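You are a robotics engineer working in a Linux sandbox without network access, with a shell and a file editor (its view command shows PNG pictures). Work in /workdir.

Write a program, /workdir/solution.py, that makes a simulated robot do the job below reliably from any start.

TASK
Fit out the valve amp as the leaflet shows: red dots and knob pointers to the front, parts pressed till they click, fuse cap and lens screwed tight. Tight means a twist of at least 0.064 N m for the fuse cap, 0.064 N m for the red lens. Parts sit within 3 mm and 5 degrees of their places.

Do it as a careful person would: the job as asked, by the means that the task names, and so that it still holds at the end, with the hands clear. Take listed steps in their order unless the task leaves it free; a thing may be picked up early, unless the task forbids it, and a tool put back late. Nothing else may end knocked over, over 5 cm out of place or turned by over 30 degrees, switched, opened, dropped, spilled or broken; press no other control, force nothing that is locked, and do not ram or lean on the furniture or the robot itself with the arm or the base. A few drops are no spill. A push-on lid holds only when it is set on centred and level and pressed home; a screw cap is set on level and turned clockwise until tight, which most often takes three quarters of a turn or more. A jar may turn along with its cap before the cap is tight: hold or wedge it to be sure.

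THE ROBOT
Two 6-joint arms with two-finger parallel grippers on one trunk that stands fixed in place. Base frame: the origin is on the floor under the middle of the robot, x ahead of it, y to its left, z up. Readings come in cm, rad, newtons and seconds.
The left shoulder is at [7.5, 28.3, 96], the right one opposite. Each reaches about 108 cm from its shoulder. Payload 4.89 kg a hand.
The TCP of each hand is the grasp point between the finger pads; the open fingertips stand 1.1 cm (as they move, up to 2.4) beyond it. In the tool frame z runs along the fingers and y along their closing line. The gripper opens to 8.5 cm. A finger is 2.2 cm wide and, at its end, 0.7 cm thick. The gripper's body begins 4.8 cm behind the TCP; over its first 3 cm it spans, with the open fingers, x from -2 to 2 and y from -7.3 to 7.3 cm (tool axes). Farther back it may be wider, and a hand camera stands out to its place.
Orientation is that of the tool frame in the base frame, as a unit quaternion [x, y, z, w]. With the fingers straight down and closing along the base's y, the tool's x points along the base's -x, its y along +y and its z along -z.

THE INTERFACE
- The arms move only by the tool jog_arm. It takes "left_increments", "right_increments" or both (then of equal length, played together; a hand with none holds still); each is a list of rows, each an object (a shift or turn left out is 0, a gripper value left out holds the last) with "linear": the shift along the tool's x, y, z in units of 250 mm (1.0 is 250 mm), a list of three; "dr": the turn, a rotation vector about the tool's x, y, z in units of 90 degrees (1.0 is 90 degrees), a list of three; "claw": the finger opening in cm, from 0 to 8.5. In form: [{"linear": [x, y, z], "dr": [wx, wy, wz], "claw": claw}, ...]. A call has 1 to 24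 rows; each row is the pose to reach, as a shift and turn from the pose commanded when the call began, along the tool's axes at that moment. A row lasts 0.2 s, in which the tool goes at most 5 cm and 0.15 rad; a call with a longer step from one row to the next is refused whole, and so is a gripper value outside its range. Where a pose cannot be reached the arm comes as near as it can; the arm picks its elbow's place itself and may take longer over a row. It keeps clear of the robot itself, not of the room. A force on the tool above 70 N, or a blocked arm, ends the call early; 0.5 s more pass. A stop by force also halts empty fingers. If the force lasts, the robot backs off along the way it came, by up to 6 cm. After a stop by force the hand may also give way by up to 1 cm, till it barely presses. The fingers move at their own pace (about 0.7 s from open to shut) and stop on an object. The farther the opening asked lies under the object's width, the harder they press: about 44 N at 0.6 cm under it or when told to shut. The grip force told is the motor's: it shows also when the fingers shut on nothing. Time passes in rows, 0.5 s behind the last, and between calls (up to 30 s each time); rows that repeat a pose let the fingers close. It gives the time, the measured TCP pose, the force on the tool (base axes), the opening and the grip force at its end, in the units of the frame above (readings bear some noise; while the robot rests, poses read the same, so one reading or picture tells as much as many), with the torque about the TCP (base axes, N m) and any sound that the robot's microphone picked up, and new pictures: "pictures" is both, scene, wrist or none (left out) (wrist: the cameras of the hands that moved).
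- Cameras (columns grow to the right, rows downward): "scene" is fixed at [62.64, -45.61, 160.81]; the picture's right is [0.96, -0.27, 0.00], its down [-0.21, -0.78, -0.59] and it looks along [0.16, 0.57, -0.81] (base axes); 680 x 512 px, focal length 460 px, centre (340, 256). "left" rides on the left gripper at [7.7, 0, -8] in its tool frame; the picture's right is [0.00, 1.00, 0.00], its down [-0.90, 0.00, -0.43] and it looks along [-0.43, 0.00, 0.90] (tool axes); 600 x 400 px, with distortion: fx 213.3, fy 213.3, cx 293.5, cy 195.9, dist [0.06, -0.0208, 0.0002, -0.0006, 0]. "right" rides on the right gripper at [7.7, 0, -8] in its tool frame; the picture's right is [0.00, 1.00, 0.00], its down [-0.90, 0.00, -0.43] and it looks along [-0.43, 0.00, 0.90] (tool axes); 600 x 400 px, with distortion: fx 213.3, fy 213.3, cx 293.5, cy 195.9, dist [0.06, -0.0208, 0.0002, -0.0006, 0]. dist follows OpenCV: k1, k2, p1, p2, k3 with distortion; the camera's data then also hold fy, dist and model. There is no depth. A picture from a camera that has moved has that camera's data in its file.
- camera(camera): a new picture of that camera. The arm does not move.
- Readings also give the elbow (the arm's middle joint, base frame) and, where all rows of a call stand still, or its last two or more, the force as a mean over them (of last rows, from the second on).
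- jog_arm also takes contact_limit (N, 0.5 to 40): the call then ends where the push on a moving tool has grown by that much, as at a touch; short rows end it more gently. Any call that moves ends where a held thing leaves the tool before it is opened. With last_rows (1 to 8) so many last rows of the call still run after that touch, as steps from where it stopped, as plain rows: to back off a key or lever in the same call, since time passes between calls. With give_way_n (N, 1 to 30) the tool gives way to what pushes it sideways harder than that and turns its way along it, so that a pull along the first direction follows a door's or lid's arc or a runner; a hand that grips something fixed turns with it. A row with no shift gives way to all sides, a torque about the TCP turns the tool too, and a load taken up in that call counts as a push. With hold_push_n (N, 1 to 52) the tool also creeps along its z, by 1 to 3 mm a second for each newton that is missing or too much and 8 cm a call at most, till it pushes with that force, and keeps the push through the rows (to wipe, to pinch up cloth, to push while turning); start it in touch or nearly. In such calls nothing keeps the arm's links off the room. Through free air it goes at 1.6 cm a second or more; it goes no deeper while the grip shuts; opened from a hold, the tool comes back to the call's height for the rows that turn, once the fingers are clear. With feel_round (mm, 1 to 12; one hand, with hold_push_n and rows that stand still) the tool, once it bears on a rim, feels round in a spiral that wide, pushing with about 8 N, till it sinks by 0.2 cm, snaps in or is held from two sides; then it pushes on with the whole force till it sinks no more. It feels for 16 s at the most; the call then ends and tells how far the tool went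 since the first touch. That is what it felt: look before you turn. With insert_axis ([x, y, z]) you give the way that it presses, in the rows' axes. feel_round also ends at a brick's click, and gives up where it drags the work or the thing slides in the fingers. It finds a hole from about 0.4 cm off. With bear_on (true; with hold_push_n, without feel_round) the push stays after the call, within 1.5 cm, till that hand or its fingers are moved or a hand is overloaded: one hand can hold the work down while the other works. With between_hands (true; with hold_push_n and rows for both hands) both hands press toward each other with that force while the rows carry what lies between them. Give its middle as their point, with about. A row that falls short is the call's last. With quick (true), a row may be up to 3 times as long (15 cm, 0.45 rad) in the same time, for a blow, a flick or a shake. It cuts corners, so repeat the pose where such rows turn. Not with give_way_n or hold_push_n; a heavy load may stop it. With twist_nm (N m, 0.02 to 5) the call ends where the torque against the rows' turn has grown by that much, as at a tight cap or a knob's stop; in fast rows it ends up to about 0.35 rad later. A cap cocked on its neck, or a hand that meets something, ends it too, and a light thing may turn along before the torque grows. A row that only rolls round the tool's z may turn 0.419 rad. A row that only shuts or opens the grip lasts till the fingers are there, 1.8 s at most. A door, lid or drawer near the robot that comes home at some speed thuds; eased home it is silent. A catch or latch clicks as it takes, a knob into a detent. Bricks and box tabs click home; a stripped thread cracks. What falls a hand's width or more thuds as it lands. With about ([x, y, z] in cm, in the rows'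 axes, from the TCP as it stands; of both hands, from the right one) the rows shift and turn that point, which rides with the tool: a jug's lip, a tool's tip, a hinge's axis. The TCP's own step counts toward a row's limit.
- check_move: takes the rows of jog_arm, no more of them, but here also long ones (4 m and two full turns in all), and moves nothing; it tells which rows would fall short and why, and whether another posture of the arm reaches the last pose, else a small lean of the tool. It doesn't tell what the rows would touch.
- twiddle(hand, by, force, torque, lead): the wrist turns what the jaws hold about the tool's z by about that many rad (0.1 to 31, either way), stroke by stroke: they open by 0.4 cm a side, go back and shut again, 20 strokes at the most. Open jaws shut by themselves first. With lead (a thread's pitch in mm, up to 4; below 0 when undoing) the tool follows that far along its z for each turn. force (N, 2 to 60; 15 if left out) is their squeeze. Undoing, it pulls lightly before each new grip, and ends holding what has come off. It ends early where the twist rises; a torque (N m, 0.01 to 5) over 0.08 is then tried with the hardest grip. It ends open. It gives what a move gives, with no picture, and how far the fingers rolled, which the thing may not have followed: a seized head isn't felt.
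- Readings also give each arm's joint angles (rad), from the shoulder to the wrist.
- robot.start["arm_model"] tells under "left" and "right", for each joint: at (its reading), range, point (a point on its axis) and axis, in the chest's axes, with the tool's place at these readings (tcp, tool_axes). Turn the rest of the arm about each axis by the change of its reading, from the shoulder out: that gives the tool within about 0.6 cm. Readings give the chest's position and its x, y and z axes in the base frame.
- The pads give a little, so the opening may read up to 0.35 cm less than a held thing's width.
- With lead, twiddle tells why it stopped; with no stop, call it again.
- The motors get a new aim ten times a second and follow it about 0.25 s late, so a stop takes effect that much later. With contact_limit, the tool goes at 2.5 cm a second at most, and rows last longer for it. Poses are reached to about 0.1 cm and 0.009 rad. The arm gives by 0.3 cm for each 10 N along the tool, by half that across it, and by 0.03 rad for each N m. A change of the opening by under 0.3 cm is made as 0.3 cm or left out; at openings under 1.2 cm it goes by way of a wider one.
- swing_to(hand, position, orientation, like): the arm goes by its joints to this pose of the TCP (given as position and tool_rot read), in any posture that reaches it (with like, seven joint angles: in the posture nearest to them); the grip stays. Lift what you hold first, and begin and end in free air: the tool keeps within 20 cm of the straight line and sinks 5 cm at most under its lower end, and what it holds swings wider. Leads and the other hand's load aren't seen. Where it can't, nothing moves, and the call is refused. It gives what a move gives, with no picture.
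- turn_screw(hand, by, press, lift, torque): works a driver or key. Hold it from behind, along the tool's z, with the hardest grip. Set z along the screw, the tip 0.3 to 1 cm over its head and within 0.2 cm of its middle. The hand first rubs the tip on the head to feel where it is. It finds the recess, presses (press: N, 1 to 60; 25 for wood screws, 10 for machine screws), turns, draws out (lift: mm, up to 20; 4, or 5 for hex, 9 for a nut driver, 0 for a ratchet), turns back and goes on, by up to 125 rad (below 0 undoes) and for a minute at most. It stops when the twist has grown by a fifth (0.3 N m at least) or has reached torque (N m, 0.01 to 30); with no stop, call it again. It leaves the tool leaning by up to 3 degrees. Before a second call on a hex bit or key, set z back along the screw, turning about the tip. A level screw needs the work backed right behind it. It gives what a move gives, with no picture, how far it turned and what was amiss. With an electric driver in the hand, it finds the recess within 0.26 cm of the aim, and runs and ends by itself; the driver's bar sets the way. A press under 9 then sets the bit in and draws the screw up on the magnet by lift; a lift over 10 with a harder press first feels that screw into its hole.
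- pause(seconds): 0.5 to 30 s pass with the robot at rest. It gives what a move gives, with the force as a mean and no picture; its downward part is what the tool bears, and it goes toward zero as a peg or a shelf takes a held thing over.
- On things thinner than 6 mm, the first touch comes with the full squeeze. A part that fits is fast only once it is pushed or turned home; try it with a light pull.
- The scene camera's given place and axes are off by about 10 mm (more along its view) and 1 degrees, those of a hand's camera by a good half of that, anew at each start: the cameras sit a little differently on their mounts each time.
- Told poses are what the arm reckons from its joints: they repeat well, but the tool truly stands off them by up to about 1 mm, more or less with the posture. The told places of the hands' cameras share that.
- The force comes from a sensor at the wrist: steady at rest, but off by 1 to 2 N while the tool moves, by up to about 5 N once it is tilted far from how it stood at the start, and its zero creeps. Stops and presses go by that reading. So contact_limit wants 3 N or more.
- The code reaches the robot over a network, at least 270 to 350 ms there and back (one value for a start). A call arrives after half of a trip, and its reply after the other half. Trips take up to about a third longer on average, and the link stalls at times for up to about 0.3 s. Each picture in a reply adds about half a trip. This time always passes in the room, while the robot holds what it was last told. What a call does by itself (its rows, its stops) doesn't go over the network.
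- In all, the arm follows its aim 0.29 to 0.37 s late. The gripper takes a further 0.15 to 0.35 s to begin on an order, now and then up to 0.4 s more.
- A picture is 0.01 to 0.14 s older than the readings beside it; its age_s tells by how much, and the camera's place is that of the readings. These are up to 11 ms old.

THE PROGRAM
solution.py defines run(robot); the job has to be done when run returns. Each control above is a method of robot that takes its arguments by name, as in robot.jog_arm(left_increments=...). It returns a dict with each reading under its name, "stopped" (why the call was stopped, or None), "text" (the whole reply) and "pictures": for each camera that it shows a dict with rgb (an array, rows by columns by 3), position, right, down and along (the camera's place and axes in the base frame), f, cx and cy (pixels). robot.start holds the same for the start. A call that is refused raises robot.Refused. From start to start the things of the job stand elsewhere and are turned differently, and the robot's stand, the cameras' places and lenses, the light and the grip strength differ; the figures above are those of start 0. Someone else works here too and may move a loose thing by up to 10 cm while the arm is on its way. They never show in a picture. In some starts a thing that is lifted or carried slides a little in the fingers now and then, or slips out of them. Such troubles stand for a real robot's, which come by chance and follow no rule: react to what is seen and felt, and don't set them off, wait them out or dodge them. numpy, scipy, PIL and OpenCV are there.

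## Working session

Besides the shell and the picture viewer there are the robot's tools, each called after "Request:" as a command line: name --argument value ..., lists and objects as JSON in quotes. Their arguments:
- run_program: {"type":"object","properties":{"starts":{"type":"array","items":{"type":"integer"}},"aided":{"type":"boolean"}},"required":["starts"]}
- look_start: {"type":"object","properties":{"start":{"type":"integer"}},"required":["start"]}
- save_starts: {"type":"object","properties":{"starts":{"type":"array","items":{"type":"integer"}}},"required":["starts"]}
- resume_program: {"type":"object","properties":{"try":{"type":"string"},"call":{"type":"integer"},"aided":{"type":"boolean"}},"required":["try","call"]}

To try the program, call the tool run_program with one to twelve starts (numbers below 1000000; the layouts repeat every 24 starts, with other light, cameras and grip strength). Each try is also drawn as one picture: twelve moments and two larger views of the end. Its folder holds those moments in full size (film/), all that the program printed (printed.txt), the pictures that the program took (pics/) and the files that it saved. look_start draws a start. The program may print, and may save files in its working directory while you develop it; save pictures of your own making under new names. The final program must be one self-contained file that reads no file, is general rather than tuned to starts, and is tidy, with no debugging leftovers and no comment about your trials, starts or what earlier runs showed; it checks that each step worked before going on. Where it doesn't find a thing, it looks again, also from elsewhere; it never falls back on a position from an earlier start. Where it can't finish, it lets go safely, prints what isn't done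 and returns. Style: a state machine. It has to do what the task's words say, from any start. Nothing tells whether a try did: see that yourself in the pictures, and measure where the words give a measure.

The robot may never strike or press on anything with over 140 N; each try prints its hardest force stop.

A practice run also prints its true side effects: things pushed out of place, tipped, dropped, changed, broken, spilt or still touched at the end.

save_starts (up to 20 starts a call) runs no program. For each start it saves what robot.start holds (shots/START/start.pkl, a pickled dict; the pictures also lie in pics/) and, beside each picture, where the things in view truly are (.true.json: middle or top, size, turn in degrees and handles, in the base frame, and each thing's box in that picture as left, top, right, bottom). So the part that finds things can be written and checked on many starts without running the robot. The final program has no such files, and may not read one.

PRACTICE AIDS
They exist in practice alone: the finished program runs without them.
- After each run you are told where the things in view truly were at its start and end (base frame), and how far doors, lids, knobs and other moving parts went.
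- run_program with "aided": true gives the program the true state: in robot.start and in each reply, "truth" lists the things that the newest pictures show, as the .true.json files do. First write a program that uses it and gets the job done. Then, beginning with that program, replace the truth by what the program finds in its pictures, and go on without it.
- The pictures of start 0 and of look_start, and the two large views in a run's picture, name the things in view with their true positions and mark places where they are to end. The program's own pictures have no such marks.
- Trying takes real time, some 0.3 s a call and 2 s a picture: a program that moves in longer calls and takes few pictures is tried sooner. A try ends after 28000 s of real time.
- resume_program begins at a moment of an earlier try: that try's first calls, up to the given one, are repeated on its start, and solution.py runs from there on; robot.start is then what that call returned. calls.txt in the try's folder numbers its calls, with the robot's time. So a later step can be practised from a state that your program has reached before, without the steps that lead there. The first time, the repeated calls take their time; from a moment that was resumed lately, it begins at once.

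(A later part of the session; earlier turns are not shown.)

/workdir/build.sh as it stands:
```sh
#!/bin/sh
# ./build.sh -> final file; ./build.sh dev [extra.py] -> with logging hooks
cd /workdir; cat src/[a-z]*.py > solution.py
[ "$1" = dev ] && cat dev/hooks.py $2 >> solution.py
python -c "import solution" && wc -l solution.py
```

```bash
cd /workdir && cat src/a_geometry.py src/b_models.py
```

```text
"""Fits out the valve amp in the leaflet's order.

The program finds the amp, calibrates the hand cameras on its red dots and then, part by part,
finds the part by fitting its shape to pictures, plans a grasp, sets the part down and takes it
anew where that is needed, and presses or screws it home. `Fitter` at the end is the state machine.

Lengths are in cm, and poses are 4x4 matrices (or stacks of them). The amp's frame has its origin
in the middle of the top plate, x towards the back and y to the left. A part's frame has its
origin in the middle of its foot, z towards its top and x towards its red dot or pointer.
"""
from contextlib import suppress
from dataclasses import dataclass, field, replace
from functools import cached_property, lru_cache
from itertools import combinations, islice, product

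import cv2
import numpy as np
from scipy.ndimage import gaussian_filter, grey_dilation
from scipy.optimize import least_squares
from scipy.spatial.transform import Rotation

RANDOM = np.random.default_rng(0)
UP = np.array([0.0, 0.0, 1.0])


# ---------------------------------------------------------------- geometry

def pose_of(rotation, position):
    rotation, position = np.asarray(rotation, float), np.asarray(position, float)
    pose = np.zeros(np.broadcast_shapes(rotation.shape[:-2], position.shape[:-1]) + (4, 4))
    pose[..., :3, :3], pose[..., :3, 3], pose[..., 3, 3] = rotation, position, 1
    return pose


def vectors(*parts):
    return np.stack(np.broadcast_arrays(*parts), -1).astype(float)


def shift(x=0.0, y=0.0, z=0.0):
    return pose_of(np.eye(3), vectors(x, y, z))


def spin(rotation_vectors):
    flat = Rotation.from_rotvec(np.reshape(rotation_vectors, (-1, 3))).as_matrix()
    return pose_of(flat.reshape(np.shape(rotation_vectors) + (3,)), np.zeros(3))


def turn(axis, degrees):
    i, j = {"x": (1, 2), "y": (2, 0), "z": (0, 1)}[axis]
    pose = np.tile(np.eye(4), np.shape(degrees) + (1, 1))
    pose[..., i, i] = pose[..., j, j] = np.cos(np.radians(degrees))
    pose[..., j, i] = np.sin(np.radians(degrees))
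    pose[..., i, j] = -pose[..., j, i]
    return pose


def inverse(pose):
    rotation = np.swapaxes(pose[..., :3, :3], -1, -2)
    return pose_of(rotation, -(rotation @ pose[..., :3, 3:])[..., 0])


def place(pose, points):
    """Points (M, 3) given in each pose's frame, in the outer frame: (..., M, 3)."""
    return np.asarray(points, float) @ np.swapaxes(pose[..., :3, :3], -1, -2) + pose[..., None, :3, 3]


def origin(pose):
    return pose[..., :3, 3]


def axis_of(pose, name):
    return pose[..., :3, "xyz".index(name)]


def length(v):
    return np.sqrt(dot(v, v))


def unit(v):
    return v / np.maximum(length(v), 1e-9)[..., None]


def dot(a, b):
    return np.einsum("...i,...i->...", a, b)


def angle(a, b):
    return np.degrees(np.arccos(np.clip(dot(unit(a), unit(b)), -1, 1)))


def heading(v):
    return np.degrees(np.arctan2(v[..., 1], v[..., 0]))


def wrap(degrees):
    return (degrees + 180) % 360 - 180


def aimed(position, z, x):
    """The pose whose z axis is `z` and whose x axis lies as near to `x` as it can."""
    z, x = np.broadcast_arrays(unit(np.asarray(z, float)), np.asarray(x, float))
    y = unit(np.cross(z, x))
    return pose_of(np.stack([np.cross(y, z), y, z], -1), position)


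def grid(*ranges):
    """All combinations of the ranges' values, as one flat array for each range."""
    return [a.ravel() for a in np.meshgrid(*[np.asarray(r, float) for r in ranges], indexing="ij")]


def in_batches(function, rows, size):
    """The function's values for all rows, worked out a few at a time to spare memory."""
    return np.concatenate([function(rows[first:first + size]) for first in range(0, max(len(rows), 1), size)])


@dataclass
class Solid:
    """A box, or a cylinder along its z if `round`."""
    pose: np.ndarray
    half: np.ndarray
    round: bool = False

    def moved(self, pose):
        return Solid(pose @ self.pose, self.half, self.round)

    def distance(self, points):
        local = np.abs((points - origin(self.pose).astype(points.dtype)) @ self.pose[:3, :3].astype(points.dtype))
        x, y, z = (local[..., i] - float(self.half[i]) for i in range(3))
        side = np.hypot(local[..., 0], local[..., 1]) - float(self.half[0]) if self.round else _corner(x, y)
        return _corner(side, z)

    def depth(self, eye, rays):
        """How far each ray goes from the eye till it meets the solid."""
        start = ((eye - origin(self.pose)) @ self.pose[:3, :3]).astype(np.float32)
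        x, y, z = (self.pose[:3, :3].T.astype(np.float32) @ rays.T) + np.float32(1e-9)
        spans = [((-h - s) / r, (h - s) / r) for h, s, r in zip(self.half.astype(np.float32), start, (x, y, z))]
        if self.round:
            a, b = x * x + y * y, x * start[0] + y * start[1]
            root = np.sqrt(np.maximum(b * b - a * (start[0] ** 2 + start[1] ** 2 - float(self.half[0]) ** 2), 0))
            spans[:2] = [((-b - root) / a, (-b + root) / a)]
        near = np.max([np.minimum(*s) for s in spans], 0)
        far = np.min([np.maximum(*s) for s in spans], 0)
        return np.where((near < far) & (near > 0), near, np.float32(np.inf))


def _corner(a, b):
    return np.hypot(np.maximum(a, 0), np.maximum(b, 0)) + np.minimum(np.maximum(a, b), 0)


def box(x, y, z):
    low, high = np.sort(np.array([x, y, z], float)).T
    return Solid(shift(*(low + high) / 2), (high - low) / 2)


def cylinder(x, y, radius, z):
    return Solid(shift(x, y, (z[0] + z[1]) / 2), np.array([radius, radius, (z[1] - z[0]) / 2]), True)


def place_balls(pose, balls):
    """Balls (M, 4) are centres with radii."""
    centres = place(pose, balls[:, :3])
    return np.concatenate([centres, np.broadcast_to(balls[:, 3:], centres.shape[:-1] + (1,))], -1)


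def clearance(balls, solids, cap=3.0):
    """For each set of balls (..., M, 4), its least distance from the solids, up to `cap`."""
    sets = balls.reshape((-1,) + balls.shape[-2:]).astype(np.float32)
    least = np.full(len(sets), cap, np.float32)
    if len(sets):
        middle = sets[..., :3].mean(0)
        spread = (length(sets[..., :3] - middle) + sets[..., 3]).max(0)
        for solid in solids:
            near = sets[:, solid.distance(middle) - spread < cap]
            if near.size:
                least = np.minimum(least, (solid.distance(near[..., :3]) - near[..., 3]).min(1))
    return least.reshape(balls.shape[:-2])


def gap_between(balls, others):
    """For each set of balls (..., M, 4), its least distance from the matching set of others."""
    a, b = balls[..., :3], others[..., :3]
    squares = dot(a, a)[..., :, None] + dot(b, b)[..., None, :] - 2 * a @ np.swapaxes(b, -1, -2)
    return (np.sqrt(np.maximum(squares, 0)) - balls[..., :, None, 3] - others[..., None, :, 3]).min((-1, -2))


# ---------------------------------------------------------------- the robot's shape

SIDE = {"left": 1, "right": -1}
OTHER = {"left": "right", "right": "left"}
UPPER_ARM, FOREARM, WRIST_ACROSS, WRIST_AHEAD, TOOL_LENGTH = 42.5, 39.2, 13.4, 10.0, 24.2
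REACH = UPPER_ARM + FOREARM
CAMERA_IN_TOOL = np.array([7.7, 0.0, -8.0])
POINTING_DOWN = np.diag([1.0, -1.0, -1.0, 1.0])
WIDE_OPEN = 8.5


def shoulder(hand):
    return np.array([6.0, 42.0 * SIDE[hand], 96.0])


def posture_for(hand, tool):
    """The arm's posture at tool poses, and how far (in cm or the like) it is from its limits.

    A posture is: the heading of the arm's plane, the wrist's distance and height in that plane,
    and the wrist's pitch, swing and roll."""
    side, along, across = SIDE[hand], axis_of(tool, "z"), axis_of(tool, "x")
    wrist = origin(tool) - TOOL_LENGTH * along - shoulder(hand)
    radius = np.maximum(length(wrist[..., :2]), WRIST_ACROSS + 1)
    plane = np.arctan2(wrist[..., 1], wrist[..., 0]) + side * np.arcsin(WRIST_ACROSS / radius)
    out, normal = vectors(np.cos(plane), np.sin(plane), 0), vectors(-np.sin(plane), np.cos(plane), 0)
    link = unit(np.cross(along, normal))
    pitch = np.arctan2(-link[..., 2], dot(link, out))
    swing = np.arccos(np.clip(-side * dot(along, normal), -1, 1))
    roll = np.arctan2(dot(np.cross(link, across), along), -dot(link, across))
    wrist = wrist - WRIST_AHEAD * link
    posture = vectors(plane, dot(wrist, out), wrist[..., 2], pitch, swing, roll)
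    slack = np.min([REACH - length(posture[..., 1:3]), posture[..., 1] - 22, 30 * (3.02 - np.abs(roll)),
                    30 * (np.sin(swing) - 0.35), 30 * (1.2 - pitch), 30 * (pitch + 1.7)], 0)
    return posture, slack


def arm_at(hand, posture):
    """The tool's poses at these postures, and balls that cover the arm's links."""
    side = SIDE[hand]
    plane, far, high, pitch, swing, roll = (posture[..., i, None] for i in range(6))
    out = np.cos(plane) * [1, 0, 0] + np.sin(plane) * [0, 1, 0]
    normal = np.cross(UP, out)
    link = np.cos(pitch) * out - np.sin(pitch) * UP
    along = -side * np.cos(swing) * normal + np.sin(swing) * np.cross(normal, link)
    first = shoulder(hand) + far * out + high * UP
    second = first - side * WRIST_ACROSS * normal
    third = second + WRIST_AHEAD * link
    tool = aimed(third + TOOL_LENGTH * along, along, -np.cos(roll) * link + np.sin(roll) * np.cross(along, link))
    span = np.hypot(far, high)
    rise = np.arctan2(high, far) + np.arccos(np.clip(
        (span ** 2 + UPPER_ARM ** 2 - FOREARM ** 2) / (2 * span * UPPER_ARM), -1, 1))
    elbow = shoulder(hand) + UPPER_ARM * (np.cos(rise) * out + np.sin(rise) * UP)
    balls = [(elbow + t * (first - elbow), 5.5) for t in np.linspace(0, 1, 7)]
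    balls += [(shoulder(hand) + t * (elbow - shoulder(hand)) - side * 13.8 * normal, 7) for t in (0.4, 0.6, 0.8, 1)]
    balls += [((first + second) / 2, 4.5), (second, 5.8), (third, 5.8)]
    return tool, np.stack([np.concatenate([c, np.full_like(plane, r)], -1) for c, r in balls], -2)


def fingertip(gap):
    """How far the fingertips stand beyond the TCP at this opening."""
    return 2.4 + 5.7 * (np.sqrt(1 - ((gap / 2 - 0.586) / 5.7) ** 2) - 0.9947)


@lru_cache(None)
def gripper_balls(gap):
    """Balls that cover the gripper and its camera, in the tool's frame."""
    y, z = gap / 2, fingertip(gap)
    finger = [(x, y + 0.35, z - 0.35, 0.35) for x in (-0.75, 0, 0.75)]
    finger += [(x, y + out, z - back, 0.1) for x in (-1, 1) for out, back in ((0.1, 0.1), (0.6, 0.1), (1.25, 0.9))]
    finger += [(x, y + 0.68, z - back, 0.68) for x in (-0.5, 0.5) for back in (1.2, 2.1, 3, 3.9)]
    finger += [(x, y + out, z - 5.1, 0.75) for x in (-0.65, 0.65) for out in (0.95, 1.8, 2.6)]
    for t in (0.3, 0.6, 0.9):
        finger += [(x, (1 - t) * (y + 0.95) + t * 1.3, (1 - t) * (z - 5.1) - t * 8.3, 0.8) for x in (-1.2, 1.2)]
        finger += [(0, (1 - t) * (y + 2.6) + t * 6, (1 - t) * (z - 5.1) - t * (8.5 - 0.26 * gap), 1.1)]
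    body = [(0, y, -6.8, 2) for y in (-1, 1)] + [(0, y, -9, 2.7) for y in (-2, 2)]
    body += [(0, 0, -z, 4.1) for z in (12.8, 16, 19.5)] + [(-3.8, y, -10.3, 2.1) for y in (-0.7, 0.7)]
    body += [(8.2, 0, -9.3, 2), (5.5, 0, -11, 1.2)]
    return np.array(finger + [(x, -y, z, r) for x, y, z, r in finger] + body)


def gripper_solids(gap):
    """What a hand's camera sees of its own gripper, in the tool's frame."""
    y, z = gap / 2, fingertip(gap)
    solids = [box((-2.1, 2.1), (-3, 3), (-10, -4.7))]
    for s in (-1, 1):
        solids += [box((-1.2, 1.2), (s * (y - 0.05), s * (y + 1.45)), (z - 4.4, z + 0.1)),
                   box((-1.5, 1.5), (s * y, s * (y + 3.4)), (z - 5.7, z - 4.2)),
                   box((-2.05, 2.05), (s * 0.6 * y, s * 7.3), (-8.5, z - 4.6))]
    return solids


# ---------------------------------------------------------------- the amp and its tray

PLATE_HEIGHT = 79.7
TABLE, TRAY, FOAM = -5.7, -5.2, -4.0
RED_DOTS = np.array([(-4.18, y, 0.03) for y in (12.2, 6.6, 1.0, -5.8, -12.2)] + [(3.62, y, 0.03) for y in (11.6, 5.8, 0)])
PLATE, FRONT_STRIP = box((-10, 10), (-16, 16), (TRAY, 0)), box((-10, -4.8), (-16, 16), (TRAY, 0))
TRANSFORMER = box((2.9, 9.5), (-14.6, -6.9), (0, 6.4))
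BIG_FOAM, SMALL_FOAM = box((-2.7, 9.5), (19.5, 37.5), (TRAY, FOAM)), box((-10.3, -5.7), (20.5, 36.5), (TRAY, -4.3))
FUSE_BLOCK = box((-9.75, -7.25), (-22.25, -19.75), (TRAY, -3.9))
AMP_SOLIDS = [
    PLATE, TRANSFORMER, BIG_FOAM, SMALL_FOAM, FUSE_BLOCK,
    *[cylinder(5.8, y, 1.5, (0, 1.0)) for y in (11.6, 5.8, 0)],
    *[cylinder(-2, y, 1.5, (0, 1.0)) for y in (-5.8, -12.2)],
    *[cylinder(-2, y, 1.25, (0, 1.55)) for y in (12.2, 6.6, 1.0)],
    *[cylinder(-7.6, y, 0.3, (0, 1.4)) for y in (12.5, 7.5, 2.5, -2.5)],
    cylinder(-7.6, -7.6, 0.5, (0, 0.9)), cylinder(-7.6, -13, 0.95, (0, 1.2)), cylinder(-7.6, -13, 0.58, (0, 1.85)),
]
TRAY_SOLIDS = [
    box((-30, 60), (-80, 80), (TABLE - 6, TABLE)), box((-12.6, 12.6), (-39.5, 39.5), (TABLE, TRAY)),
    *[box((12.2 * s, 12.7 * s), (-39.5, 39.5), (TABLE, -4.4)) for s in (-1, 1)],
    *[box((-12.6, 12.6), (39.1 * s, 39.6 * s), (TABLE, -4.4)) for s in (-1, 1)],
    *[box((8.4 * s, 10.8 * s), (14.4 * t, 16.8 * t), (TRAY, -4.0)) for s in (-1, 1) for t in (-1, 1)],
]
WALL = box((-200, 200), (59, 99), (-100, 100))
CLUTTER_ZONE = box((-25, 25), (-50, 56), (TABLE, 5.5))
LEAFLET_ZONE = box((0, 10), (-26, 28), (0, 31)).moved(shift(13, 0, TABLE) @ turn("y", 30))


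# ---------------------------------------------------------------- the parts

class Look:
    """Samples of how a round part looks, in a frame on its axis whose x points at the camera.

    A sample is a point, a vector and two normals; it shows if either normal faces the camera. For
    an edge the vector is its stretch of that edge, for a patch of colour its normal times its area.
    A dome's samples are offsets from its middle, in a frame that is tipped up towards the camera."""

    def __init__(self):
        self.rows, self.glossy = [], False

    def add(self, points, vector, normal, other, paint, dome=np.nan):
        for row in zip(*np.broadcast_arrays(points, vector, normal, other)):
            self.rows.append((np.array(row), paint, dome, self.glossy))
        return self

    def wall(self, z, radius, paint=None, sides=True):
        """A cylinder's or cone's wall from z[0] to z[1]."""
        count = int(np.clip(round((z[1] - z[0]) / 0.7), 1, 6))
        share = (np.arange(count) + 0.5) / count
        low, high = np.broadcast_to(radius, 2)
        heights, radii, step = z[0] + share * (z[1] - z[0]), low + share * (high - low), (z[1] - z[0]) / count
        for side in (-1, 1) if sides else ():
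            self.add(vectors(0, side * radii, heights), [0, side * (high - low) / count, step], UP, -UP, "edge")
        for out in outward([-42, 0, 42]) if paint else ():
            self.add(radii[:, None] * out + heights[:, None] * UP, 0.8 * out * step * low, out, out, paint)
        return self

    def stops(self, z, radius):
        """Where the wall's edges would run on past its ends, if they belonged to something longer."""
        step = min(0.25 * (z[1] - z[0]), 1.0)
        beyond = step * np.array([0.9, 1.9])
        heights, across = grid(np.r_[z[0] - beyond, z[1] + beyond], (-radius, radius))
        return self.add(vectors(0, across, heights), step * UP, UP, -UP, "no edge")

    def ring(self, z, radius, face=0, front=True, weight=1):
        """A circular edge; its far half shows only across an end face, whose normal is `face` along z."""
        count = 12 if radius > 1 else 8
        out = outward((np.arange(count) + 0.5) * 360 / count)
        out = out if face else out[out[:, 0] > 0]
        return self.add(radius * out + z * UP, np.cross(UP, out) * weight * radius * 6.28 / count,
                        out if front else face * UP, face * UP if face else out, "edge")

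    def end(self, z, radius, face, paint, area=None):
        """A patch of colour on an end face, sampled at this radius."""
        return self.add(radius * outward([45, 135, 225, 315]) + z * UP, face * UP * (area or 2 * radius ** 2),
                        face * UP, face * UP, paint)

    def dome(self, z, radius, paint):
        x, y, _ = outward(np.arange(-75, 76, 30)).T
        self.add(radius * vectors(0, y, x), 0.52 * radius * vectors(0, x, -y), [1, 0, 0], [1, 0, 0], "edge", z)
        inside = 0.45 * radius * vectors(0, [-1, 0, 1], [0.3, 1, 0.3])
        return self.add(inside, [0.5 * radius ** 2, 0, 0], [1, 0, 0], [1, 0, 0], paint, z)

    def block(self, half, middle):
        """The twelve edges of a box."""
        axes = np.eye(3)
        for i, first, second in product(range(3), (-1, 1), (-1, 1)):
            one, two = first * axes[(i + 1) % 3], second * axes[(i + 2) % 3]
            count = int(np.clip(half[i], 0, 6))
            for share in (np.arange(count) + 0.5) / max(count, 1) * 2 - 1:
                self.add([middle + half * (one + two + share * axes[i])], 2 * half * axes[i] / count, one, two, "edge")
        return self

    def patch(self, points, normal, area, paint):
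        return self.add(points, area * np.asarray(normal), normal, normal, paint)

    def gloss(self, z, radius):
        """The streak of light along a lying part's bare metal wall, midway between the camera and the zenith."""
        self.glossy = True
        return self.patch(vectors(radius, 0, np.linspace(*z, 5)), [1, 0, 0], 3, "shine")

    def smooth(self, z, radius):
        """A wall that has no edges across it."""
        degrees, heights = grid((-35, 0, 35), np.linspace(*z, 7))
        out = outward(degrees)
        return self.add(radius * out + heights[:, None] * UP, 0.6 * np.cross(UP, out), out, out, "no edge")

    @cached_property
    def table(self):
        samples, paints, domes, glossy = zip(*self.rows)
        return np.array(samples, np.float32), np.array(paints), np.array(domes, np.float32), np.array(glossy)


def outward(degrees):
    return vectors(np.cos(np.radians(degrees)), np.sin(np.radians(degrees)), 0)


@dataclass(eq=False)
class Kind:
    """A kind of part. It may be gripped between the heights in `body`. `mark` holds radii and heights
    on its dot or pointer, `bore` the height and radius of a dark hole that tells its ends apart. It has
    found the way into its seat once it is less than `lead_in` over it. `gain` makes up for faint glass."""
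    name: str
    height: float
    radius: float
    body: tuple
    look: Look
    seats: list
    mark: list = None
    holes: list = ()
    bore: tuple = None
    half_length: float = None
    lead_in: float = 0.55
    gain: float = 1.0

    @property
    def width(self):
        return 2 * self.radius

    @cached_property
    def solid(self):
        if self.half_length:
            return box((-self.half_length, self.half_length), (-self.radius, self.radius), (0, self.height))
        return cylinder(0, 0, self.radius, (0, self.height))

    @cached_property
    def balls(self):
        if self.half_length:
            x, y, z = grid(np.linspace(-8.3, 8.3, 9), (-2.4, 2.4), np.linspace(0.2, 9.8, 4))
            return np.r_[vectors(x, y, z, 0.2), vectors([-9.1, 9.1], 0, 0.55, 0.55)]
        small = min(0.45, self.radius)
        rims = [(*(self.radius - small) * out[:2], z, small) for out in outward(np.arange(0, 360, 60))
                for z in (self.body[0] + small, self.height - small)]
        core = min(self.radius, self.height / 2)
        return np.array(rims + [(0, 0, small, small)]
                        + [(0, 0, z, core) for z in np.linspace(core, self.height - core, int(self.height / 1.5) + 1)])

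    def samples(self, poses, eye, stride=1):
        """Points, vectors, visibility and paints of its look at these poses, seen from `eye`."""
        table, paints, domes, glossy = (column[::stride] for column in self.look.table)
        frames = poses if self.half_length else aimed(origin(poses), axis_of(poses, "z"), eye - origin(poses))
        frames = frames.astype(np.float32)
        seen_from = place(inverse(frames), eye[None]).astype(np.float32)
        local = np.repeat(table[None], len(poses), 0)
        round_ = ~np.isnan(domes)
        if round_.any():
            middle = np.float32(domes[round_][0] * UP)
            tip = turn("y", angle(seen_from[:, 0] - middle, UP) - 90)[:, None, :3, :3]
            local[:, round_] = local[:, round_] @ np.swapaxes(tip, -1, -2)
            local[:, round_, 0] += middle
        if glossy.any():
            to_lamp = turn("z", heading(frames[:, 2, :2]) / 2)[:, None, :3, :3]
            local[:, glossy] = local[:, glossy] @ np.swapaxes(to_lamp, -1, -2)
        way = seen_from - local[:, :, 0]
        facing = (dot(way, local[:, :, 2]) > 0) | (dot(way, local[:, :, 3]) > 0)
        facing &= ~glossy | (np.abs(frames[:, 2, 2:3]) < 0.7)
        axes = np.swapaxes(frames[:, :3, :3], -1, -2)
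        return local[:, :, 0] @ axes + origin(frames)[:, None], local[:, :, 1] @ axes, facing, paints


def dot_at(radius, height):
    return [(radius, height + off) for off in (-0.12, 0, 0.12)]


def octal_valve(base, glass):
    look = Look().wall((1.05, 2.8), 1.58, base).ring(1.05, 1.58, -1).ring(2.8, 1.58)
    look.wall((3.9, 6.9), 0.9, "glass").ring(7.1, 1.0, 1)
    for (z0, r0), (z1, r1) in zip(glass, glass[1:]):
        look.wall((z0, z1), (r0, r1))
    return look.dome(*glass[-1], "glass")


def cage_look():
    look = Look().block(np.array([8.45, 2.55, 5]), 5 * UP)
    for s in (-1, 1):
        for normal in ([1, 0, 0], [-1, 0, 0]):
            look.patch(vectors(8.4 * s, *grid((-2.1, 2.1), (0.5, 3.5, 6.5, 9.5))), normal, 2, "black")
        look.patch(vectors(np.linspace(-8, 8, 6), 2.55 * s, [[0.35], [9.65]]).reshape(-1, 3), [0, s, 0], 2, "black")
    return look


def leaflet_look():
    x, z = grid(np.linspace(-20.4, 20.4, 7), np.linspace(0.5, 29, 5))
    margin = (np.abs(x) > 20) | (z < 1)
    look = Look().block(np.array([21, 0.05, 14.85]), 14.85 * UP)
    return look.patch(vectors(x, 0, z)[margin], [0, 1, 0], 5, "paper")


LEAFLET = Kind("leaflet", 29.7, 0.3, None, leaflet_look(), [], half_length=21)
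CAGE = Kind("cage", 10.0, 2.6, (7.2, 10), cage_look(), [(5.8, 5.8, 0)], half_length=8.5)
POWER_VALVE = Kind("power valve", 9.0, 1.45, (1.05, 7.9), octal_valve("base", [(2.9, 1.45), (7.55, 1.45)]),
                   [(5.8, 11.6, 0.1), (5.8, 5.8, 0.1)], dot_at(1.58, 1.85), [(7, 35, -5.0), (7, 28.5, -5.0)])
RECTIFIER = Kind("rectifier", 9.0, 1.78, (1.05, 7.9),
                 octal_valve("brown", [(2.9, 1.4), (5.2, 1.8), (7.0, 1.3), (7.75, 1.25)]),
                 [(5.8, 0, 0.1)], dot_at(1.58, 1.85), [(7, 22, -5.0)])
CAPACITOR = Kind("capacitor", 7.0, 1.6, (0.95, 7.0),
                 Look().wall((0.95, 2.7), 1.6, "black").wall((2.7, 7.0), 1.6, "can").ring(0.95, 1.6, -1)
                 .ring(2.7, 1.6).ring(7.0, 1.6, 1).end(7.0, 0.9, 1, "metal").end(0.95, 1.25, -1, "black", 1)
                 .stops((0.95, 7.0), 1.6),
                 [(-2, -5.8, 0.1), (-2, -12.2, 0.1)], dot_at(1.6, 1.85), [(0, 25, -5.0), (0, 32, -5.0)],
                 lead_in=0.8)
SMALL_VALVE = Kind("small valve", 5.5, 1.05, (0.75, 4.3),
                   Look().wall((0.05, 0.6), 0.55).wall((0.8, 4.4), 1.03).wall((4.4, 5.05), (1.03, 0.72))
                   .wall((5.05, 5.5), (0.22, 0.05)).wall((1.7, 3.7), 0.6, "glass").ring(0.72, 1.0, -1)
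                   .ring(1.7, 0.85, weight=2).ring(3.7, 0.85, weight=2).ring(4.25, 0.95).ring(5.05, 0.7, 1)
                   .end(5.0, 0.4, 1, "glass").stops((0.5, 4.5), 1.05),
                   [(-2, y, 0.15) for y in (12.2, 6.6, 1.0)], dot_at(1.05, 2.85),
                   [(-8, y, -4.9) for y in (22.5, 28.5, 34.5)], gain=1.4)
SHIELD = Kind("shield", 5.8, 1.45, (0, 5.8),
              Look().wall((0, 5.8), 1.45, "metal").ring(0, 1.45, -1).ring(5.8, 1.42, 1)
              .ring(5.8, 0.58, 1, front=False, weight=4).ring(0, 1.33, -1, front=False, weight=2.5)
              .end(5.8, 1.0, 1, "metal", 1.2).end(5.8, 0.25, 1, "dark", 5).end(0, 0.8, -1, "dark", 5)
              .stops((0, 5.8), 1.45).smooth((0.7, 5.1), 1.45).gloss((1.3, 4.5), 1.45),
              [(-2, y, 0.2) for y in (12.2, 6.6, 1.0)], bore=(5.8, 0.58), lead_in=0.95)
KNOB = Kind("knob", 1.7, 1.0, (0.3, 1.7),
            Look().wall((0.25, 1.7), (0.98, 0.9), "cream").ring(0.1, 1.18, -1).ring(1.7, 0.9, 1)
            .end(1.7, 0.55, 1, "cream").end(0, 0.8, -1, "cream", 0.8),
            [(-7.6, y, 0.25) for y in (12.5, 7.5, 2.5, -2.5)],
            [(0.45, 1.7), (0.7, 1.7), (0.94, 1.35), (0.96, 1.0), (0.98, 0.65)])
FUSE = Kind("fuse", 3.2, 0.3, (0, 3.2),
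            Look().wall((0, 0.65), 0.3, "metal").wall((0.65, 2.55), 0.3).wall((2.55, 3.2), 0.3, "metal")
            .ring(0, 0.3, -1).ring(0.65, 0.3).ring(2.55, 0.3).ring(3.2, 0.3, 1).end(3.2, 0.1, 1, "metal", 0.07)
            .stops((0, 3.2), 0.3),
            [(-7.6, -13, 0)], holes=[(-8.5, -21, TRAY)], gain=1.2)
FUSE_CAP = Kind("fuse cap", 2.3, 0.94, (0, 2.3),
                Look().wall((0, 2.3), 0.93, "black").ring(0, 0.93, -1).ring(2.3, 0.93, 1)
                .ring(0, 0.6, -1, front=False).end(2.3, 0.55, 1, "black").end(0, 0.55, -1, "black")
                .stops((0, 2.3), 0.93),
                [(-7.6, -13, 1.35)], bore=(0, 0.6), lead_in=0.4)
LENS = Kind("lens", 1.55, 0.9, (0, 1.0),
            Look().wall((0, 0.9), 0.88, "metal").ring(0, 0.88, -1).ring(0.9, 0.88, 1).ring(0.95, 0.7)
            .dome(0.87, 0.68, "red").end(1.3, 0.25, 1, "red", 0.4),
            [(-7.6, -7.6, 0.3)], lead_in=0.47)

ORDER = (POWER_VALVE, RECTIFIER, CAGE, CAPACITOR, SMALL_VALVE, SHIELD, KNOB, FUSE, FUSE_CAP, LENS)
PLAINEST_FIRST = (CAGE, RECTIFIER, POWER_VALVE, CAPACITOR, KNOB, FUSE_CAP, LENS, SHIELD, SMALL_VALVE, FUSE)
SCREWED, FEATURELESS = (FUSE_CAP, LENS), (SHIELD, FUSE, FUSE_CAP)

EDGES = ("edge", "no edge")

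# The means and spreads of each paint's lightness, redness and yellowness (see View.tones).
METAL = ((0.0, 0.02, 0.04), (0.4, 0.045, 0.055))
BLUE = ((-0.55, -0.47, -0.54), (0.35, 0.2, 0.13))
PAINTS = {
    "metal": [METAL], "can": [METAL, BLUE, ((-0.4, 0.15, 0.2), (0.35, 0.1, 0.14))],
    "shine": [((0.45, 0.01, 0.02), (0.22, 0.04, 0.045))],
    "dark": [((-0.95, 0.02, 0.05), (0.4, 0.08, 0.09))],
    "black": [((-1.3, 0.02, 0.01), (0.45, 0.06, 0.06))],
    "base": [((-1.35, 0.5, -0.08), (0.3, 0.18, 0.06))],
    "brown": [((-1.1, 0.72, 0.12), (0.3, 0.1, 0.07))],
    "glass": [((-0.45, 0.08, 0.06), (0.35, 0.09, 0.06))],
    "cream": [((0.05, 0.05, 0.16), (0.45, 0.025, 0.035)), ((0.55, 0.02, 0.07), (0.15, 0.03, 0.05))],
    "red": [((-0.6, 1.05, 0.07), (0.35, 0.3, 0.09))],
    "paper": [((0.35, 0.04, 0.06), (0.35, 0.05, 0.06))],
}
```

```bash
cd /workdir && sed -i 's/(0, 32, -5.0)/(0, 31.8, -5.0)/' src/b_models.py && ./build.sh dev && cat src/c_vision.py
```

```text
2268 solution.py


# ---------------------------------------------------------------- pictures

@dataclass
class Camera:
    """A camera's error of place (a shift and a rotation vector in its axes) and how it sees the tray."""
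    error: np.ndarray = field(default_factory=lambda: np.zeros(6))
    grey: np.ndarray = field(default_factory=lambda: np.full(3, 120.0))

    def corrected(self, told):
        return told @ shift(*self.error[:3]) @ spin(self.error[3:])


@lru_cache(None)
def pixel_rays(lens, width, height):
    """Unit rays, in the camera's axes, through every second pixel."""
    f, cx, cy, *distortion = lens
    pixels = np.stack(np.meshgrid(np.arange(0, width, 2.0), np.arange(0, height, 2.0)), -1)
    return lens_rays(lens, pixels.reshape(-1, 2)).astype(np.float32)


def lens_rays(lens, pixels):
    f, cx, cy, *distortion = lens
    matrix = np.array([[f, 0, cx], [0, f, cy], [0, 0, 1]])
    flat = cv2.undistortPoints(np.reshape(pixels, (-1, 1, 2)), matrix, np.array(distortion))[:, 0]
    return unit(np.c_[flat, np.ones(len(flat))])


class View:
    """One picture with the place it was taken from; `screens` are the robot's solids in it."""

    def __init__(self, picture, camera, screens, tool=None):
        self.rgb, self.camera, self.screens, self.tool = picture["rgb"], camera, screens, tool
        self.told = aimed(picture["position"], picture["along"], picture["right"])
        self.lens = (picture["f"], picture["cx"], picture["cy"], *picture.get("dist", np.zeros(5)))
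        self.size, self.maps = np.array(self.rgb.shape[1::-1]), {}
        self.relocate()

    def relocate(self):
        self.pose = self.camera.corrected(self.told)
        self.eye = origin(self.pose)

    def project(self, points):
        """Pixels of points; those behind the camera or far out of the picture get -99."""
        f, cx, cy, k1, k2, p1, p2, _ = (float(value) for value in self.lens)
        local = (points - self.eye.astype(points.dtype)) @ self.pose[:3, :3].astype(points.dtype)
        depth = np.maximum(local[..., 2], 1e-3)
        x, y = local[..., 0] / depth, local[..., 1] / depth
        r2 = x * x + y * y
        scale = 1 + k1 * r2 + k2 * r2 * r2 + 2 * p1 * y + 2 * p2 * x
        pixels = np.stack([cx + f * (x * scale + p2 * r2), cy + f * (y * scale + p1 * r2)], -1)
        pixels[r2 > 3] = -99
        return pixels

    def on_level(self, pixels, height):
        rays = lens_rays(self.lens, pixels) @ self.pose[:3, :3].T
        return self.eye + rays * ((height - self.eye[2]) / np.minimum(rays[:, 2:], -1e-3))

    def depth_of(self, solids):
        """The distance to the nearest of these solids and the robot's, for every second pixel."""
        rays = pixel_rays(self.lens, *self.size) @ self.pose[:3, :3].T.astype(np.float32)
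        depth = np.full(len(rays), 999, np.float32)
        for solid in [*solids, *self.screens]:
            way = origin(solid.pose) - self.eye
            cone = np.sqrt(max(dot(way, way) - dot(solid.half, solid.half), 0))
            hit = np.flatnonzero(rays @ way.astype(np.float32) > (cone or -np.inf))
            depth[hit] = np.minimum(depth[hit], solid.depth(self.eye, rays[hit]))
        return depth.reshape(-1, (self.size[0] + 1) // 2)

    @cached_property
    def dots(self):
        """Pixels of small, bright red spots on a light ground."""
        red, green, blue = cv2.split(cv2.GaussianBlur(self.rgb.astype(np.float32), (0, 0), 0.6))
        ground = cv2.morphologyEx(green, cv2.MORPH_CLOSE, cv2.getStructuringElement(cv2.MORPH_ELLIPSE, (17, 17)))
        redness = np.clip((red - green) / (ground + 10) - 0.1, 0, None)
        light = (green > 0.75 * ground) & (red < 1.25 * green) & (ground > 70)
        spots = (redness > 0.08) & (green < 0.85 * ground) & (red > 0.65 * ground)
        count, labels, stats, _ = cv2.connectedComponentsWithStats(spots.astype(np.uint8))
        found = []
        for i in range(1, count):
            x, y, width, height, area = stats[i]
            if area < 3 or max(width, height) > 18 or min(x, y, *(self.size - [x + width, y + height])) < 4:
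                continue
            window = np.s_[y - 3:y + height + 3, x - 3:x + width + 3]
            away = cv2.distanceTransform((labels[window] != i).astype(np.uint8), cv2.DIST_L2, 3)
            if light[window][(away > 1.5) & (away < 3)].mean() > 0.6:
                moments = cv2.moments(redness[window] * (away < 1.5))
                found.append((x - 3 + moments["m10"] / moments["m00"], y - 3 + moments["m01"] / moments["m00"]))
        return np.reshape(found, (-1, 2))

    @cached_property
    def edges(self):
        """Edge strength from 0 to 1, as a vector at twice the angle of the gradient."""
        image = np.log(cv2.GaussianBlur(self.rgb.astype(np.float32), (0, 0), 0.8) + 20)
        grey = image.mean(2, keepdims=True)
        image = grey + 1.5 * (image - grey)
        x, y = cv2.Sobel(image, -1, 1, 0, scale=1 / 8), cv2.Sobel(image, -1, 0, 1, scale=1 / 8)
        doubled = np.dstack([(x * x - y * y).mean(2), 2 * (x * y).mean(2)])
        strength = np.sqrt(length(doubled)) + 1e-6
        peak = cv2.GaussianBlur(cv2.dilate(strength, np.ones((3, 3))), (0, 0), 0.7)
        noise = 0.008 + 1.5 * np.median(strength)
        return doubled * ((strength / peak) ** 2 / (strength ** 2 + noise ** 2))[..., None]

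    @cached_property
    def busy(self):
        """How strong the strongest edge near every second pixel is."""
        return cv2.dilate(cv2.GaussianBlur(length(self.edges), (0, 0), 1), np.ones((25, 25)))[::2, ::2] * 1.5

    @cached_property
    def tones(self):
        """Lightness, redness and yellowness, as logarithms relative to the tray's grey."""
        red, green, blue = cv2.split(np.log((cv2.GaussianBlur(self.rgb.astype(np.float32), (0, 0), 0.8) + 6)
                                            / (self.camera.grey + 6)))
        return np.dstack([(red + green + blue) / 3, red - green, green - blue]).astype(np.float32)

    @cached_property
    def texture(self):
        """Fine detail, with its contrast evened out."""
        tones = self.tones * np.float32([1, 1.5, 1.5])
        detail = cv2.GaussianBlur(tones, (0, 0), 0.5) - cv2.GaussianBlur(tones, (0, 0), 2)
        contrast = np.sqrt(cv2.GaussianBlur(dot(detail, detail), (0, 0), 2) + 0.05 ** 2)
        return np.dstack([detail / contrast[..., None], 2 * self.edges])

    @cached_property
    def commonness(self):
        """The density of each pixel's tone among those of the picture."""
        steps = np.float32([0.15, 0.03, 0.03])
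        cells = tuple(np.clip(self.tones / steps + 32, 0, 63).astype(int).transpose(2, 0, 1))
        counted = np.ravel_multi_index(cells, (64,) * 3)[::2, ::2][self.depth_of([]) > 100]
        counts = np.bincount(counted, minlength=64 ** 3).reshape((64,) * 3)
        return gaussian_filter(counts / counts.sum() / steps.prod(), 0.8)[cells].astype(np.float32)

    def likeness(self, paint):
        """How much more each pixel looks like the paint than like the picture at large, from -1 to 1."""
        offs = [((self.tones - np.float32(mean)) / np.float32(spread), np.prod(spread)) for mean, spread in PAINTS[paint]]
        density = np.mean([np.exp(-dot(off, off) / 2) / np.float32(15.75 * room) for off, room in offs], 0)
        return np.tanh(0.4 * np.log((density + 0.05) / (self.commonness + 0.5)))

    def read(self, paint, blur, pixels):
        """The edges, or the likeness to a paint, at these pixels. Blurred maps are kept at half their size."""
        if (paint, 0) not in self.maps:
            self.maps[paint, 0] = self.edges if paint == "edge" else self.likeness(paint).astype(np.float32)
        if (paint, blur) not in self.maps:
            gain = np.float32(np.hypot(1, blur / 1.1) if paint == "edge" else 1)
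            self.maps[paint, blur] = gain * cv2.GaussianBlur(self.maps[paint, 0], (0, 0), blur)[::2, ::2]
        return sample(self.maps[paint, blur], pixels / 2 if blur else pixels)


def sample(image, pixels, mode=cv2.INTER_LINEAR):
    """The image's values at pixels (..., 2); 0 outside."""
    flat = pixels.reshape(-1, 2).astype(np.float32)
    padded = np.pad(flat, ((0, -len(flat) % 1024 or 1024), (0, 0))).reshape(-1, 1024, 2)
    values = cv2.remap(image, padded, None, mode)
    return values.reshape((-1,) + image.shape[2:])[:len(flat)].reshape(pixels.shape[:-1] + image.shape[2:])


# ---------------------------------------------------------------- finding the amp

def guess_amp(views, not_at=()):
    """The amp's rough pose from its red and cream top and the pink foam beside it."""
    points = vectors(*np.meshgrid(np.arange(-13.0, 14), np.arange(-24.0, 41), indexing="ij"), 0)
    template = np.full(points.shape, (125, 120, 115), np.float32)
    for solid, colour in ((PLATE, (205, 195, 160)), (FRONT_STRIP, (115, 35, 40)), (TRANSFORMER, (45, 45, 45)),
                          (BIG_FOAM, (190, 105, 120)), (SMALL_FOAM, (170, 105, 115))):
        template[solid.distance(points + origin(solid.pose) * UP) <= 0] = colour
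    floor = vectors(*np.meshgrid(np.arange(-60.0, 201), np.arange(-130.0, 131), indexing="ij"), PLATE_HEIGHT)

    def traits(rgb):
        red, green, blue = cv2.split(np.log(cv2.GaussianBlur(rgb, (0, 0), 0.8) + 15))
        return np.dstack([0.7 * green, 2 * (red - green), 2 * (blue - green)])

    maps = []
    for view in views:
        pixels = view.project(floor)
        seen = sample(view.depth_of([]), pixels / 2, cv2.INTER_NEAREST) > 100
        flat = traits(sample(cv2.GaussianBlur(view.rgb, (0, 0), 1).astype(np.float32), pixels))
        flat[~seen] = flat[seen].mean(0)
        maps.append(flat + RANDOM.normal(0, 0.05, flat.shape).astype(np.float32))
    guesses = []
    for yaw in range(-90, 91, 3):
        rotation = cv2.getRotationMatrix2D((130, 130), -yaw, 1)
        scores = [cv2.matchTemplate(cv2.warpAffine(m, rotation, (261, 261), borderMode=cv2.BORDER_REPLICATE),
                                    traits(template), cv2.TM_CCOEFF_NORMED) for m in maps]
        total = (np.clip(scores, 0, 1) ** 4).sum(0)
        row, column = np.unravel_index(total.argmax(), total.shape)
        amp = shift(70, 0, PLATE_HEIGHT) @ turn("z", yaw) @ shift(row - 117, column - 106)
        if all(length(origin(amp) - origin(wrong)) > 6 for wrong in not_at):
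            guesses.append((total.max(), amp))
    return max(guesses, key=lambda guess: guess[0], default=(0, None))[1]


def match_dots(view, amp, solids, reach):
    """The plate's dots that the view shows, and their pixels, if the amp is within `reach` of `amp`."""
    dots = place(amp, RED_DOTS)
    rims = dots[:, None] + 0.3 * vectors([1, -1, 0, 0], [0, 0, 1, -1], 0)
    depth = sample(view.depth_of(solids), view.project(rims) / 2, cv2.INTER_NEAREST)
    dots = np.flatnonzero((depth > length(rims - view.eye) - 0.6).all(1) | (reach > 2))
    best = (0, RED_DOTS[:0], view.dots[:0])
    if len(view.dots) and len(dots):
        seen = place(inverse(amp), view.on_level(view.dots, amp[2, 3]))
        for yaw, scale in product(np.linspace(-2.5, 2.5, 11) * reach, 1 + np.linspace(-0.04, 0.04, 7) * reach):
            model = scale * place(turn("z", yaw), RED_DOTS[dots])
            offsets = seen[None] - model[:, None]
            for offset in offsets[length(offsets) < reach]:
                misses = length(offsets - offset)
                hit = misses.min(1) < 0.45
                merit = hit.sum() - 0.1 * length(offset) - misses.min(1)[hit].mean()
                if merit > best[0]:
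                    best = merit, RED_DOTS[dots][hit], view.dots[misses.argmin(1)[hit]]
    return best[1:]


def adjust(amp, sightings, cameras=()):
    """Fit the amp's pose, and these cameras' errors, to (view, dots, pixels) sightings."""
    height, give = (PLATE_HEIGHT, (0.03, 5)) if cameras else (amp[2, 3], (0.005, 0.4))

    def apply(values):
        for i, camera in enumerate(cameras):
            camera.error = values[4 + 6 * i:10 + 6 * i]
        return amp @ shift(*values[:3]) @ turn("z", values[3])

    def misfit(values):
        moved = apply(values)
        for view, _, _ in sightings:
            view.relocate()
        pixels = [(view.project(place(moved, dots)) - seen).ravel() / 0.3 for view, dots, seen in sightings]
        priors = [values[:2] / 3, [(moved[2, 3] - height) / give[0], values[3] / give[1]]]
        priors += [camera.error / ([0.4, 0.4, 1.0] + [0.012] * 3) for camera in cameras]
        return np.concatenate(pixels + priors)

    values = np.concatenate([np.zeros(4)] + [camera.error for camera in cameras])
    for loss in ("linear", "soft_l1", "cauchy"):
        values = least_squares(misfit, values, loss=loss, f_scale=2, x_scale="jac").x
    misfit(values)
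    return apply(values)


def tray_grey(views, amp, solids):
    """The tray's colour in these views of one camera."""
    floor = place(amp, vectors(*grid(np.arange(-11, 12), np.arange(-32, 39)), TRAY + 0.05))
    colours = np.concatenate([sample(view.rgb, view.project(floor))[Evidence(view, solids).shows(floor)]
                              for view in views])
    return np.median(colours, 0) if len(colours) > 50 else Camera().grey


# ---------------------------------------------------------------- fitting shapes to pictures

class Evidence:
    """A view's edges and colours, for judging where a part may be among the known solids."""

    def __init__(self, view, solids):
        self.view, self.depth = view, view.depth_of(solids)

    def shows(self, points, pixels=None):
        pixels = self.view.project(points) if pixels is None else pixels
        return sample(self.depth, pixels / 2, cv2.INTER_NEAREST) > length(points - self.view.eye) - 0.3

    def weigh(self, kind, poses, blur, stride):
        """For each pose: the edge evidence and its weight, the colour evidence and its weight."""
        view = self.view
        points, stretch, facing, paints = kind.samples(poses, view.eye, stride)
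        pixels = view.project(points)
        seen = facing & self.shows(points, pixels)
        sums = np.zeros((4, len(poses)), np.float32)
        for paint in set(paints):
            these = paints == paint
            found = view.read("edge" if paint in EDGES else paint, blur, pixels[:, these])
            if paint in EDGES:
                x, y = np.moveaxis(view.project(points[:, these] + 0.1 * stretch[:, these]) - pixels[:, these], -1, 0)
                square = x * x + y * y + 1e-9
                found = np.clip((found[..., 0] * (y * y - x * x) - found[..., 1] * 2 * x * y) / square, -0.5, 1)
                weight, row = np.minimum(10 * np.sqrt(square), 30) * seen[:, these], 0
            else:
                way = view.eye.astype(np.float32) - points[:, these]
                area = np.maximum(dot(way, stretch[:, these]), 0) * view.lens[0] / dot(way, way)
                weight, row = area * seen[:, these], 2
            if paint == "no edge":
                sums[0] -= 1.5 * (np.maximum(found - 0.1, 0) * weight).sum(1)
            else:
                sums[row:row + 2] += (found * weight).sum(1), weight.sum(1)
        return sums


def judge(kind, poses, evidence, blur=0, stride=1):
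    """How well the pictures bear out each pose, from about 0 for nothing there to 1."""
    sums = np.zeros((4, len(poses)))
    middles = place(poses, [kind.height / 2 * UP])[:, 0]
    for one in evidence:
        pixels = one.view.project(middles)
        margin = one.view.lens[0] * kind.height / 2 / length(middles - one.view.eye)[:, None]
        inside = np.flatnonzero(((pixels > -margin) & (pixels < one.view.size + margin) & (pixels != -99)).all(1))
        for first in range(0, len(inside), 1500):
            these = inside[first:first + 1500]
            sums[:, these] += stride * one.weigh(kind, poses[these], blur, stride)
    outline, face = 2 * kind.height + 4 * kind.radius, kind.height * kind.radius
    return kind.gain * (0.7 * sums[0] / (sums[1] + 4 * outline) + 0.3 * sums[2] / (sums[3] + 4 * face))


def climb(merit, starts, spread, rounds=5, tries=40):
    """Improve each row of `starts` by a shrinking random search; gives the rows and their merits."""
    best = centre = np.array(starts, float)
    rows = np.arange(len(best))
    for _ in range(rounds):
        trials = centre[:, None] + RANDOM.normal(size=(len(best), tries, best.shape[1])) * spread
        trials[:, 0], trials[:, 1] = best, centre
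        merits = merit(trials.reshape(-1, best.shape[1])).reshape(-1, tries)
        order = np.argsort(-merits)
        best, centre = trials[rows, order[:, 0]], trials[rows[:, None], order[:, :max(tries // 8, 2)]].mean(1)
        spread = 0.62 * np.asarray(spread)
    return best, merits.max(1)


def find_mark(kind, pose, evidence):
    """The angle from the pose's x axis to the part's dot or pointer, and how clearly that shows."""
    degrees = np.arange(-180, 180)
    total, weights = np.zeros(len(degrees)), np.full(len(degrees), 0.15 * len(kind.mark))
    for (radius, height), one in product(kind.mark, evidence):
        view, ring = one.view, place(pose, radius * outward(degrees) + height * UP)
        normals = axis_of(pose, "z") if height == kind.height else outward(degrees) @ pose[:3, :3].T
        red, green, _ = (sample(view.rgb.astype(np.float32), view.project(ring)) / view.camera.grey).T
        signal = -0.5 * np.log(green + 0.05) if kind is KNOB else red - 1.6 * green
        signal = gaussian_filter(signal, np.degrees(0.05 / radius), mode="wrap")
        beside = int(np.degrees((0.25 if kind is KNOB else 0.55) / radius))
        way = view.eye - ring
        weight = np.clip(dot(unit(way), normals) - 0.15, 0, 0.5) * 2 * one.shows(ring) * 15 / length(way)
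        total += weight * (signal - np.maximum(np.roll(signal, beside), np.roll(signal, -beside)))
        weights += weight
    profile = total / weights
    peak = np.clip(profile - 0.4 * profile.max(), 0, None) * (np.abs(wrap(degrees - degrees[profile.argmax()])) < 30)
    return heading(peak @ outward(degrees)), profile.max()


def surface_points(view, solid, reach):
    """What the view shows of the solid, and of the robot within `reach` of it: pixels and their points."""
    depth = cv2.erode(view.depth_of([solid]), np.ones((3, 3)))
    pixels = np.argwhere(cv2.resize(depth, None, fx=2, fy=2, interpolation=cv2.INTER_NEAREST) < 40)[:, ::-1].astype(float)
    points = view.eye + lens_rays(view.lens, pixels) @ view.pose[:3, :3].T * sample(depth, pixels / 2, cv2.INTER_NEAREST)[:, None]
    near = solid.distance(points) < reach
    return pixels[near], points[near]


def centre_line(view, part):
    """The shift from the tool's middle to where the picture has the line between the held part's two sides."""
    pixels, points = surface_points(view, part.solid, 1.5)
    side = axis_of(view.tool, "y")
    across = dot(points - origin(view.tool), side)
    upright = np.maximum(view.edges[..., 0], 0)
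    from_mark = place(inverse(part.pose), points)[:, 2] - part.kind.mark[2][1]
    strength = sample(upright, pixels) * (np.abs(across) > 0.65 * part.kind.radius) * np.exp(-(from_mark / 1.5) ** 2)
    offsets = np.arange(-0.2, 0.2, 0.01)
    mirrored = points + 2 * (offsets[:, None] - across)[..., None] * side
    profile = sample(upright, view.project(mirrored)) @ strength
    peak = np.clip(profile - (0.7 * profile.max() + 0.3 * profile.min()), 0, None) ** 2
    return side * (peak @ offsets) / peak.sum()


def find_slip(kind, held, before, now):
    """The pose in the tool's frame of a part that was gripped at `held`, from the hand's views then and now.

    It is looked for lower down and farther out of the fingers; None means that it has stayed in place."""
    pixels, points = surface_points(before, kind.solid.moved(before.tool @ held), 0.2)
    own = np.flatnonzero(np.min([solid.distance(points) for solid in before.screens], 0) > 0.15)[::2]
    pattern, points = sample(before.texture, pixels[own]), place(inverse(before.tool), points[own])
    evidence = Evidence(now, [])

    def slips(rows):
        return shift(*rows[:, :3].T) @ shift(z=1.2) @ turn("y", rows[:, 3]) @ shift(z=-1.2)

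    def merit(rows):
        moved = place(now.tool @ slips(rows), points)
        found = sample(now.texture, now.project(moved)) * evidence.shows(moved)[..., None]
        alike = (pattern * found).sum((1, 2)) / np.sqrt((pattern ** 2).sum() * (found ** 2).sum((1, 2)) + 1e-6)
        doubt = np.log1p((rows[:, 3] / 4) ** 2 + (rows[:, 1] / 0.1) ** 2)
        return 0.8 * alike + judge(kind, now.tool @ slips(rows) @ held, [evidence]) - 0.02 * doubt

    ways = [0] + [np.arctan2(-view.tool[2, 0], -view.tool[2, 2]) for view in (before, now)]
    far, way, tilt = grid(np.arange(0.4, 2.5, 0.1), np.linspace(min(ways), max(ways), 9), range(-12, 13, 6))
    rows = np.unique(vectors(far * np.sin(way), 0, far * np.cos(way), tilt).round(1), axis=0)
    rows = np.r_[np.zeros((1, 4)), rows[np.argsort(-in_batches(merit, rows, 60))[:5]]]
    rows, merits = climb(lambda rows: in_batches(merit, rows, 60), rows, [0.05, 0.03, 0.06, 1], 4)
    best = rows[merits.argmax()] * [1, 0, 1, 1]
    if length(best[:3]) > 0.3 and merits.max() > merits[0] + 0.07:
        return slips(best[None])[0] @ held


def bore_shows(kind, pose, evidence):
    """Above 0 if the pictures show the bore where this pose has it, below 0 if they show none there."""
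    height, radius = kind.bore
    rings = place(pose, np.concatenate([r * outward(np.arange(0, 360, 45)) for r in (radius / 2, (radius + kind.radius) / 2)])
                  + height * UP)
    total, weights = 0.0, 0.1
    for one in evidence:
        way = one.view.eye - rings.mean(0)
        weight = max(dot(unit(way), axis_of(pose, "z")) * (1 if height else -1) - 0.3, 0) * 20 / length(way)
        weight *= one.shows(rings).all()
        inner, outer = np.median(sample(one.view.tones, one.view.project(rings))[:, 0].reshape(2, -1), 1)
        total, weights = total + weight * (outer - inner - 0.2), weights + weight
    return total / weights
```

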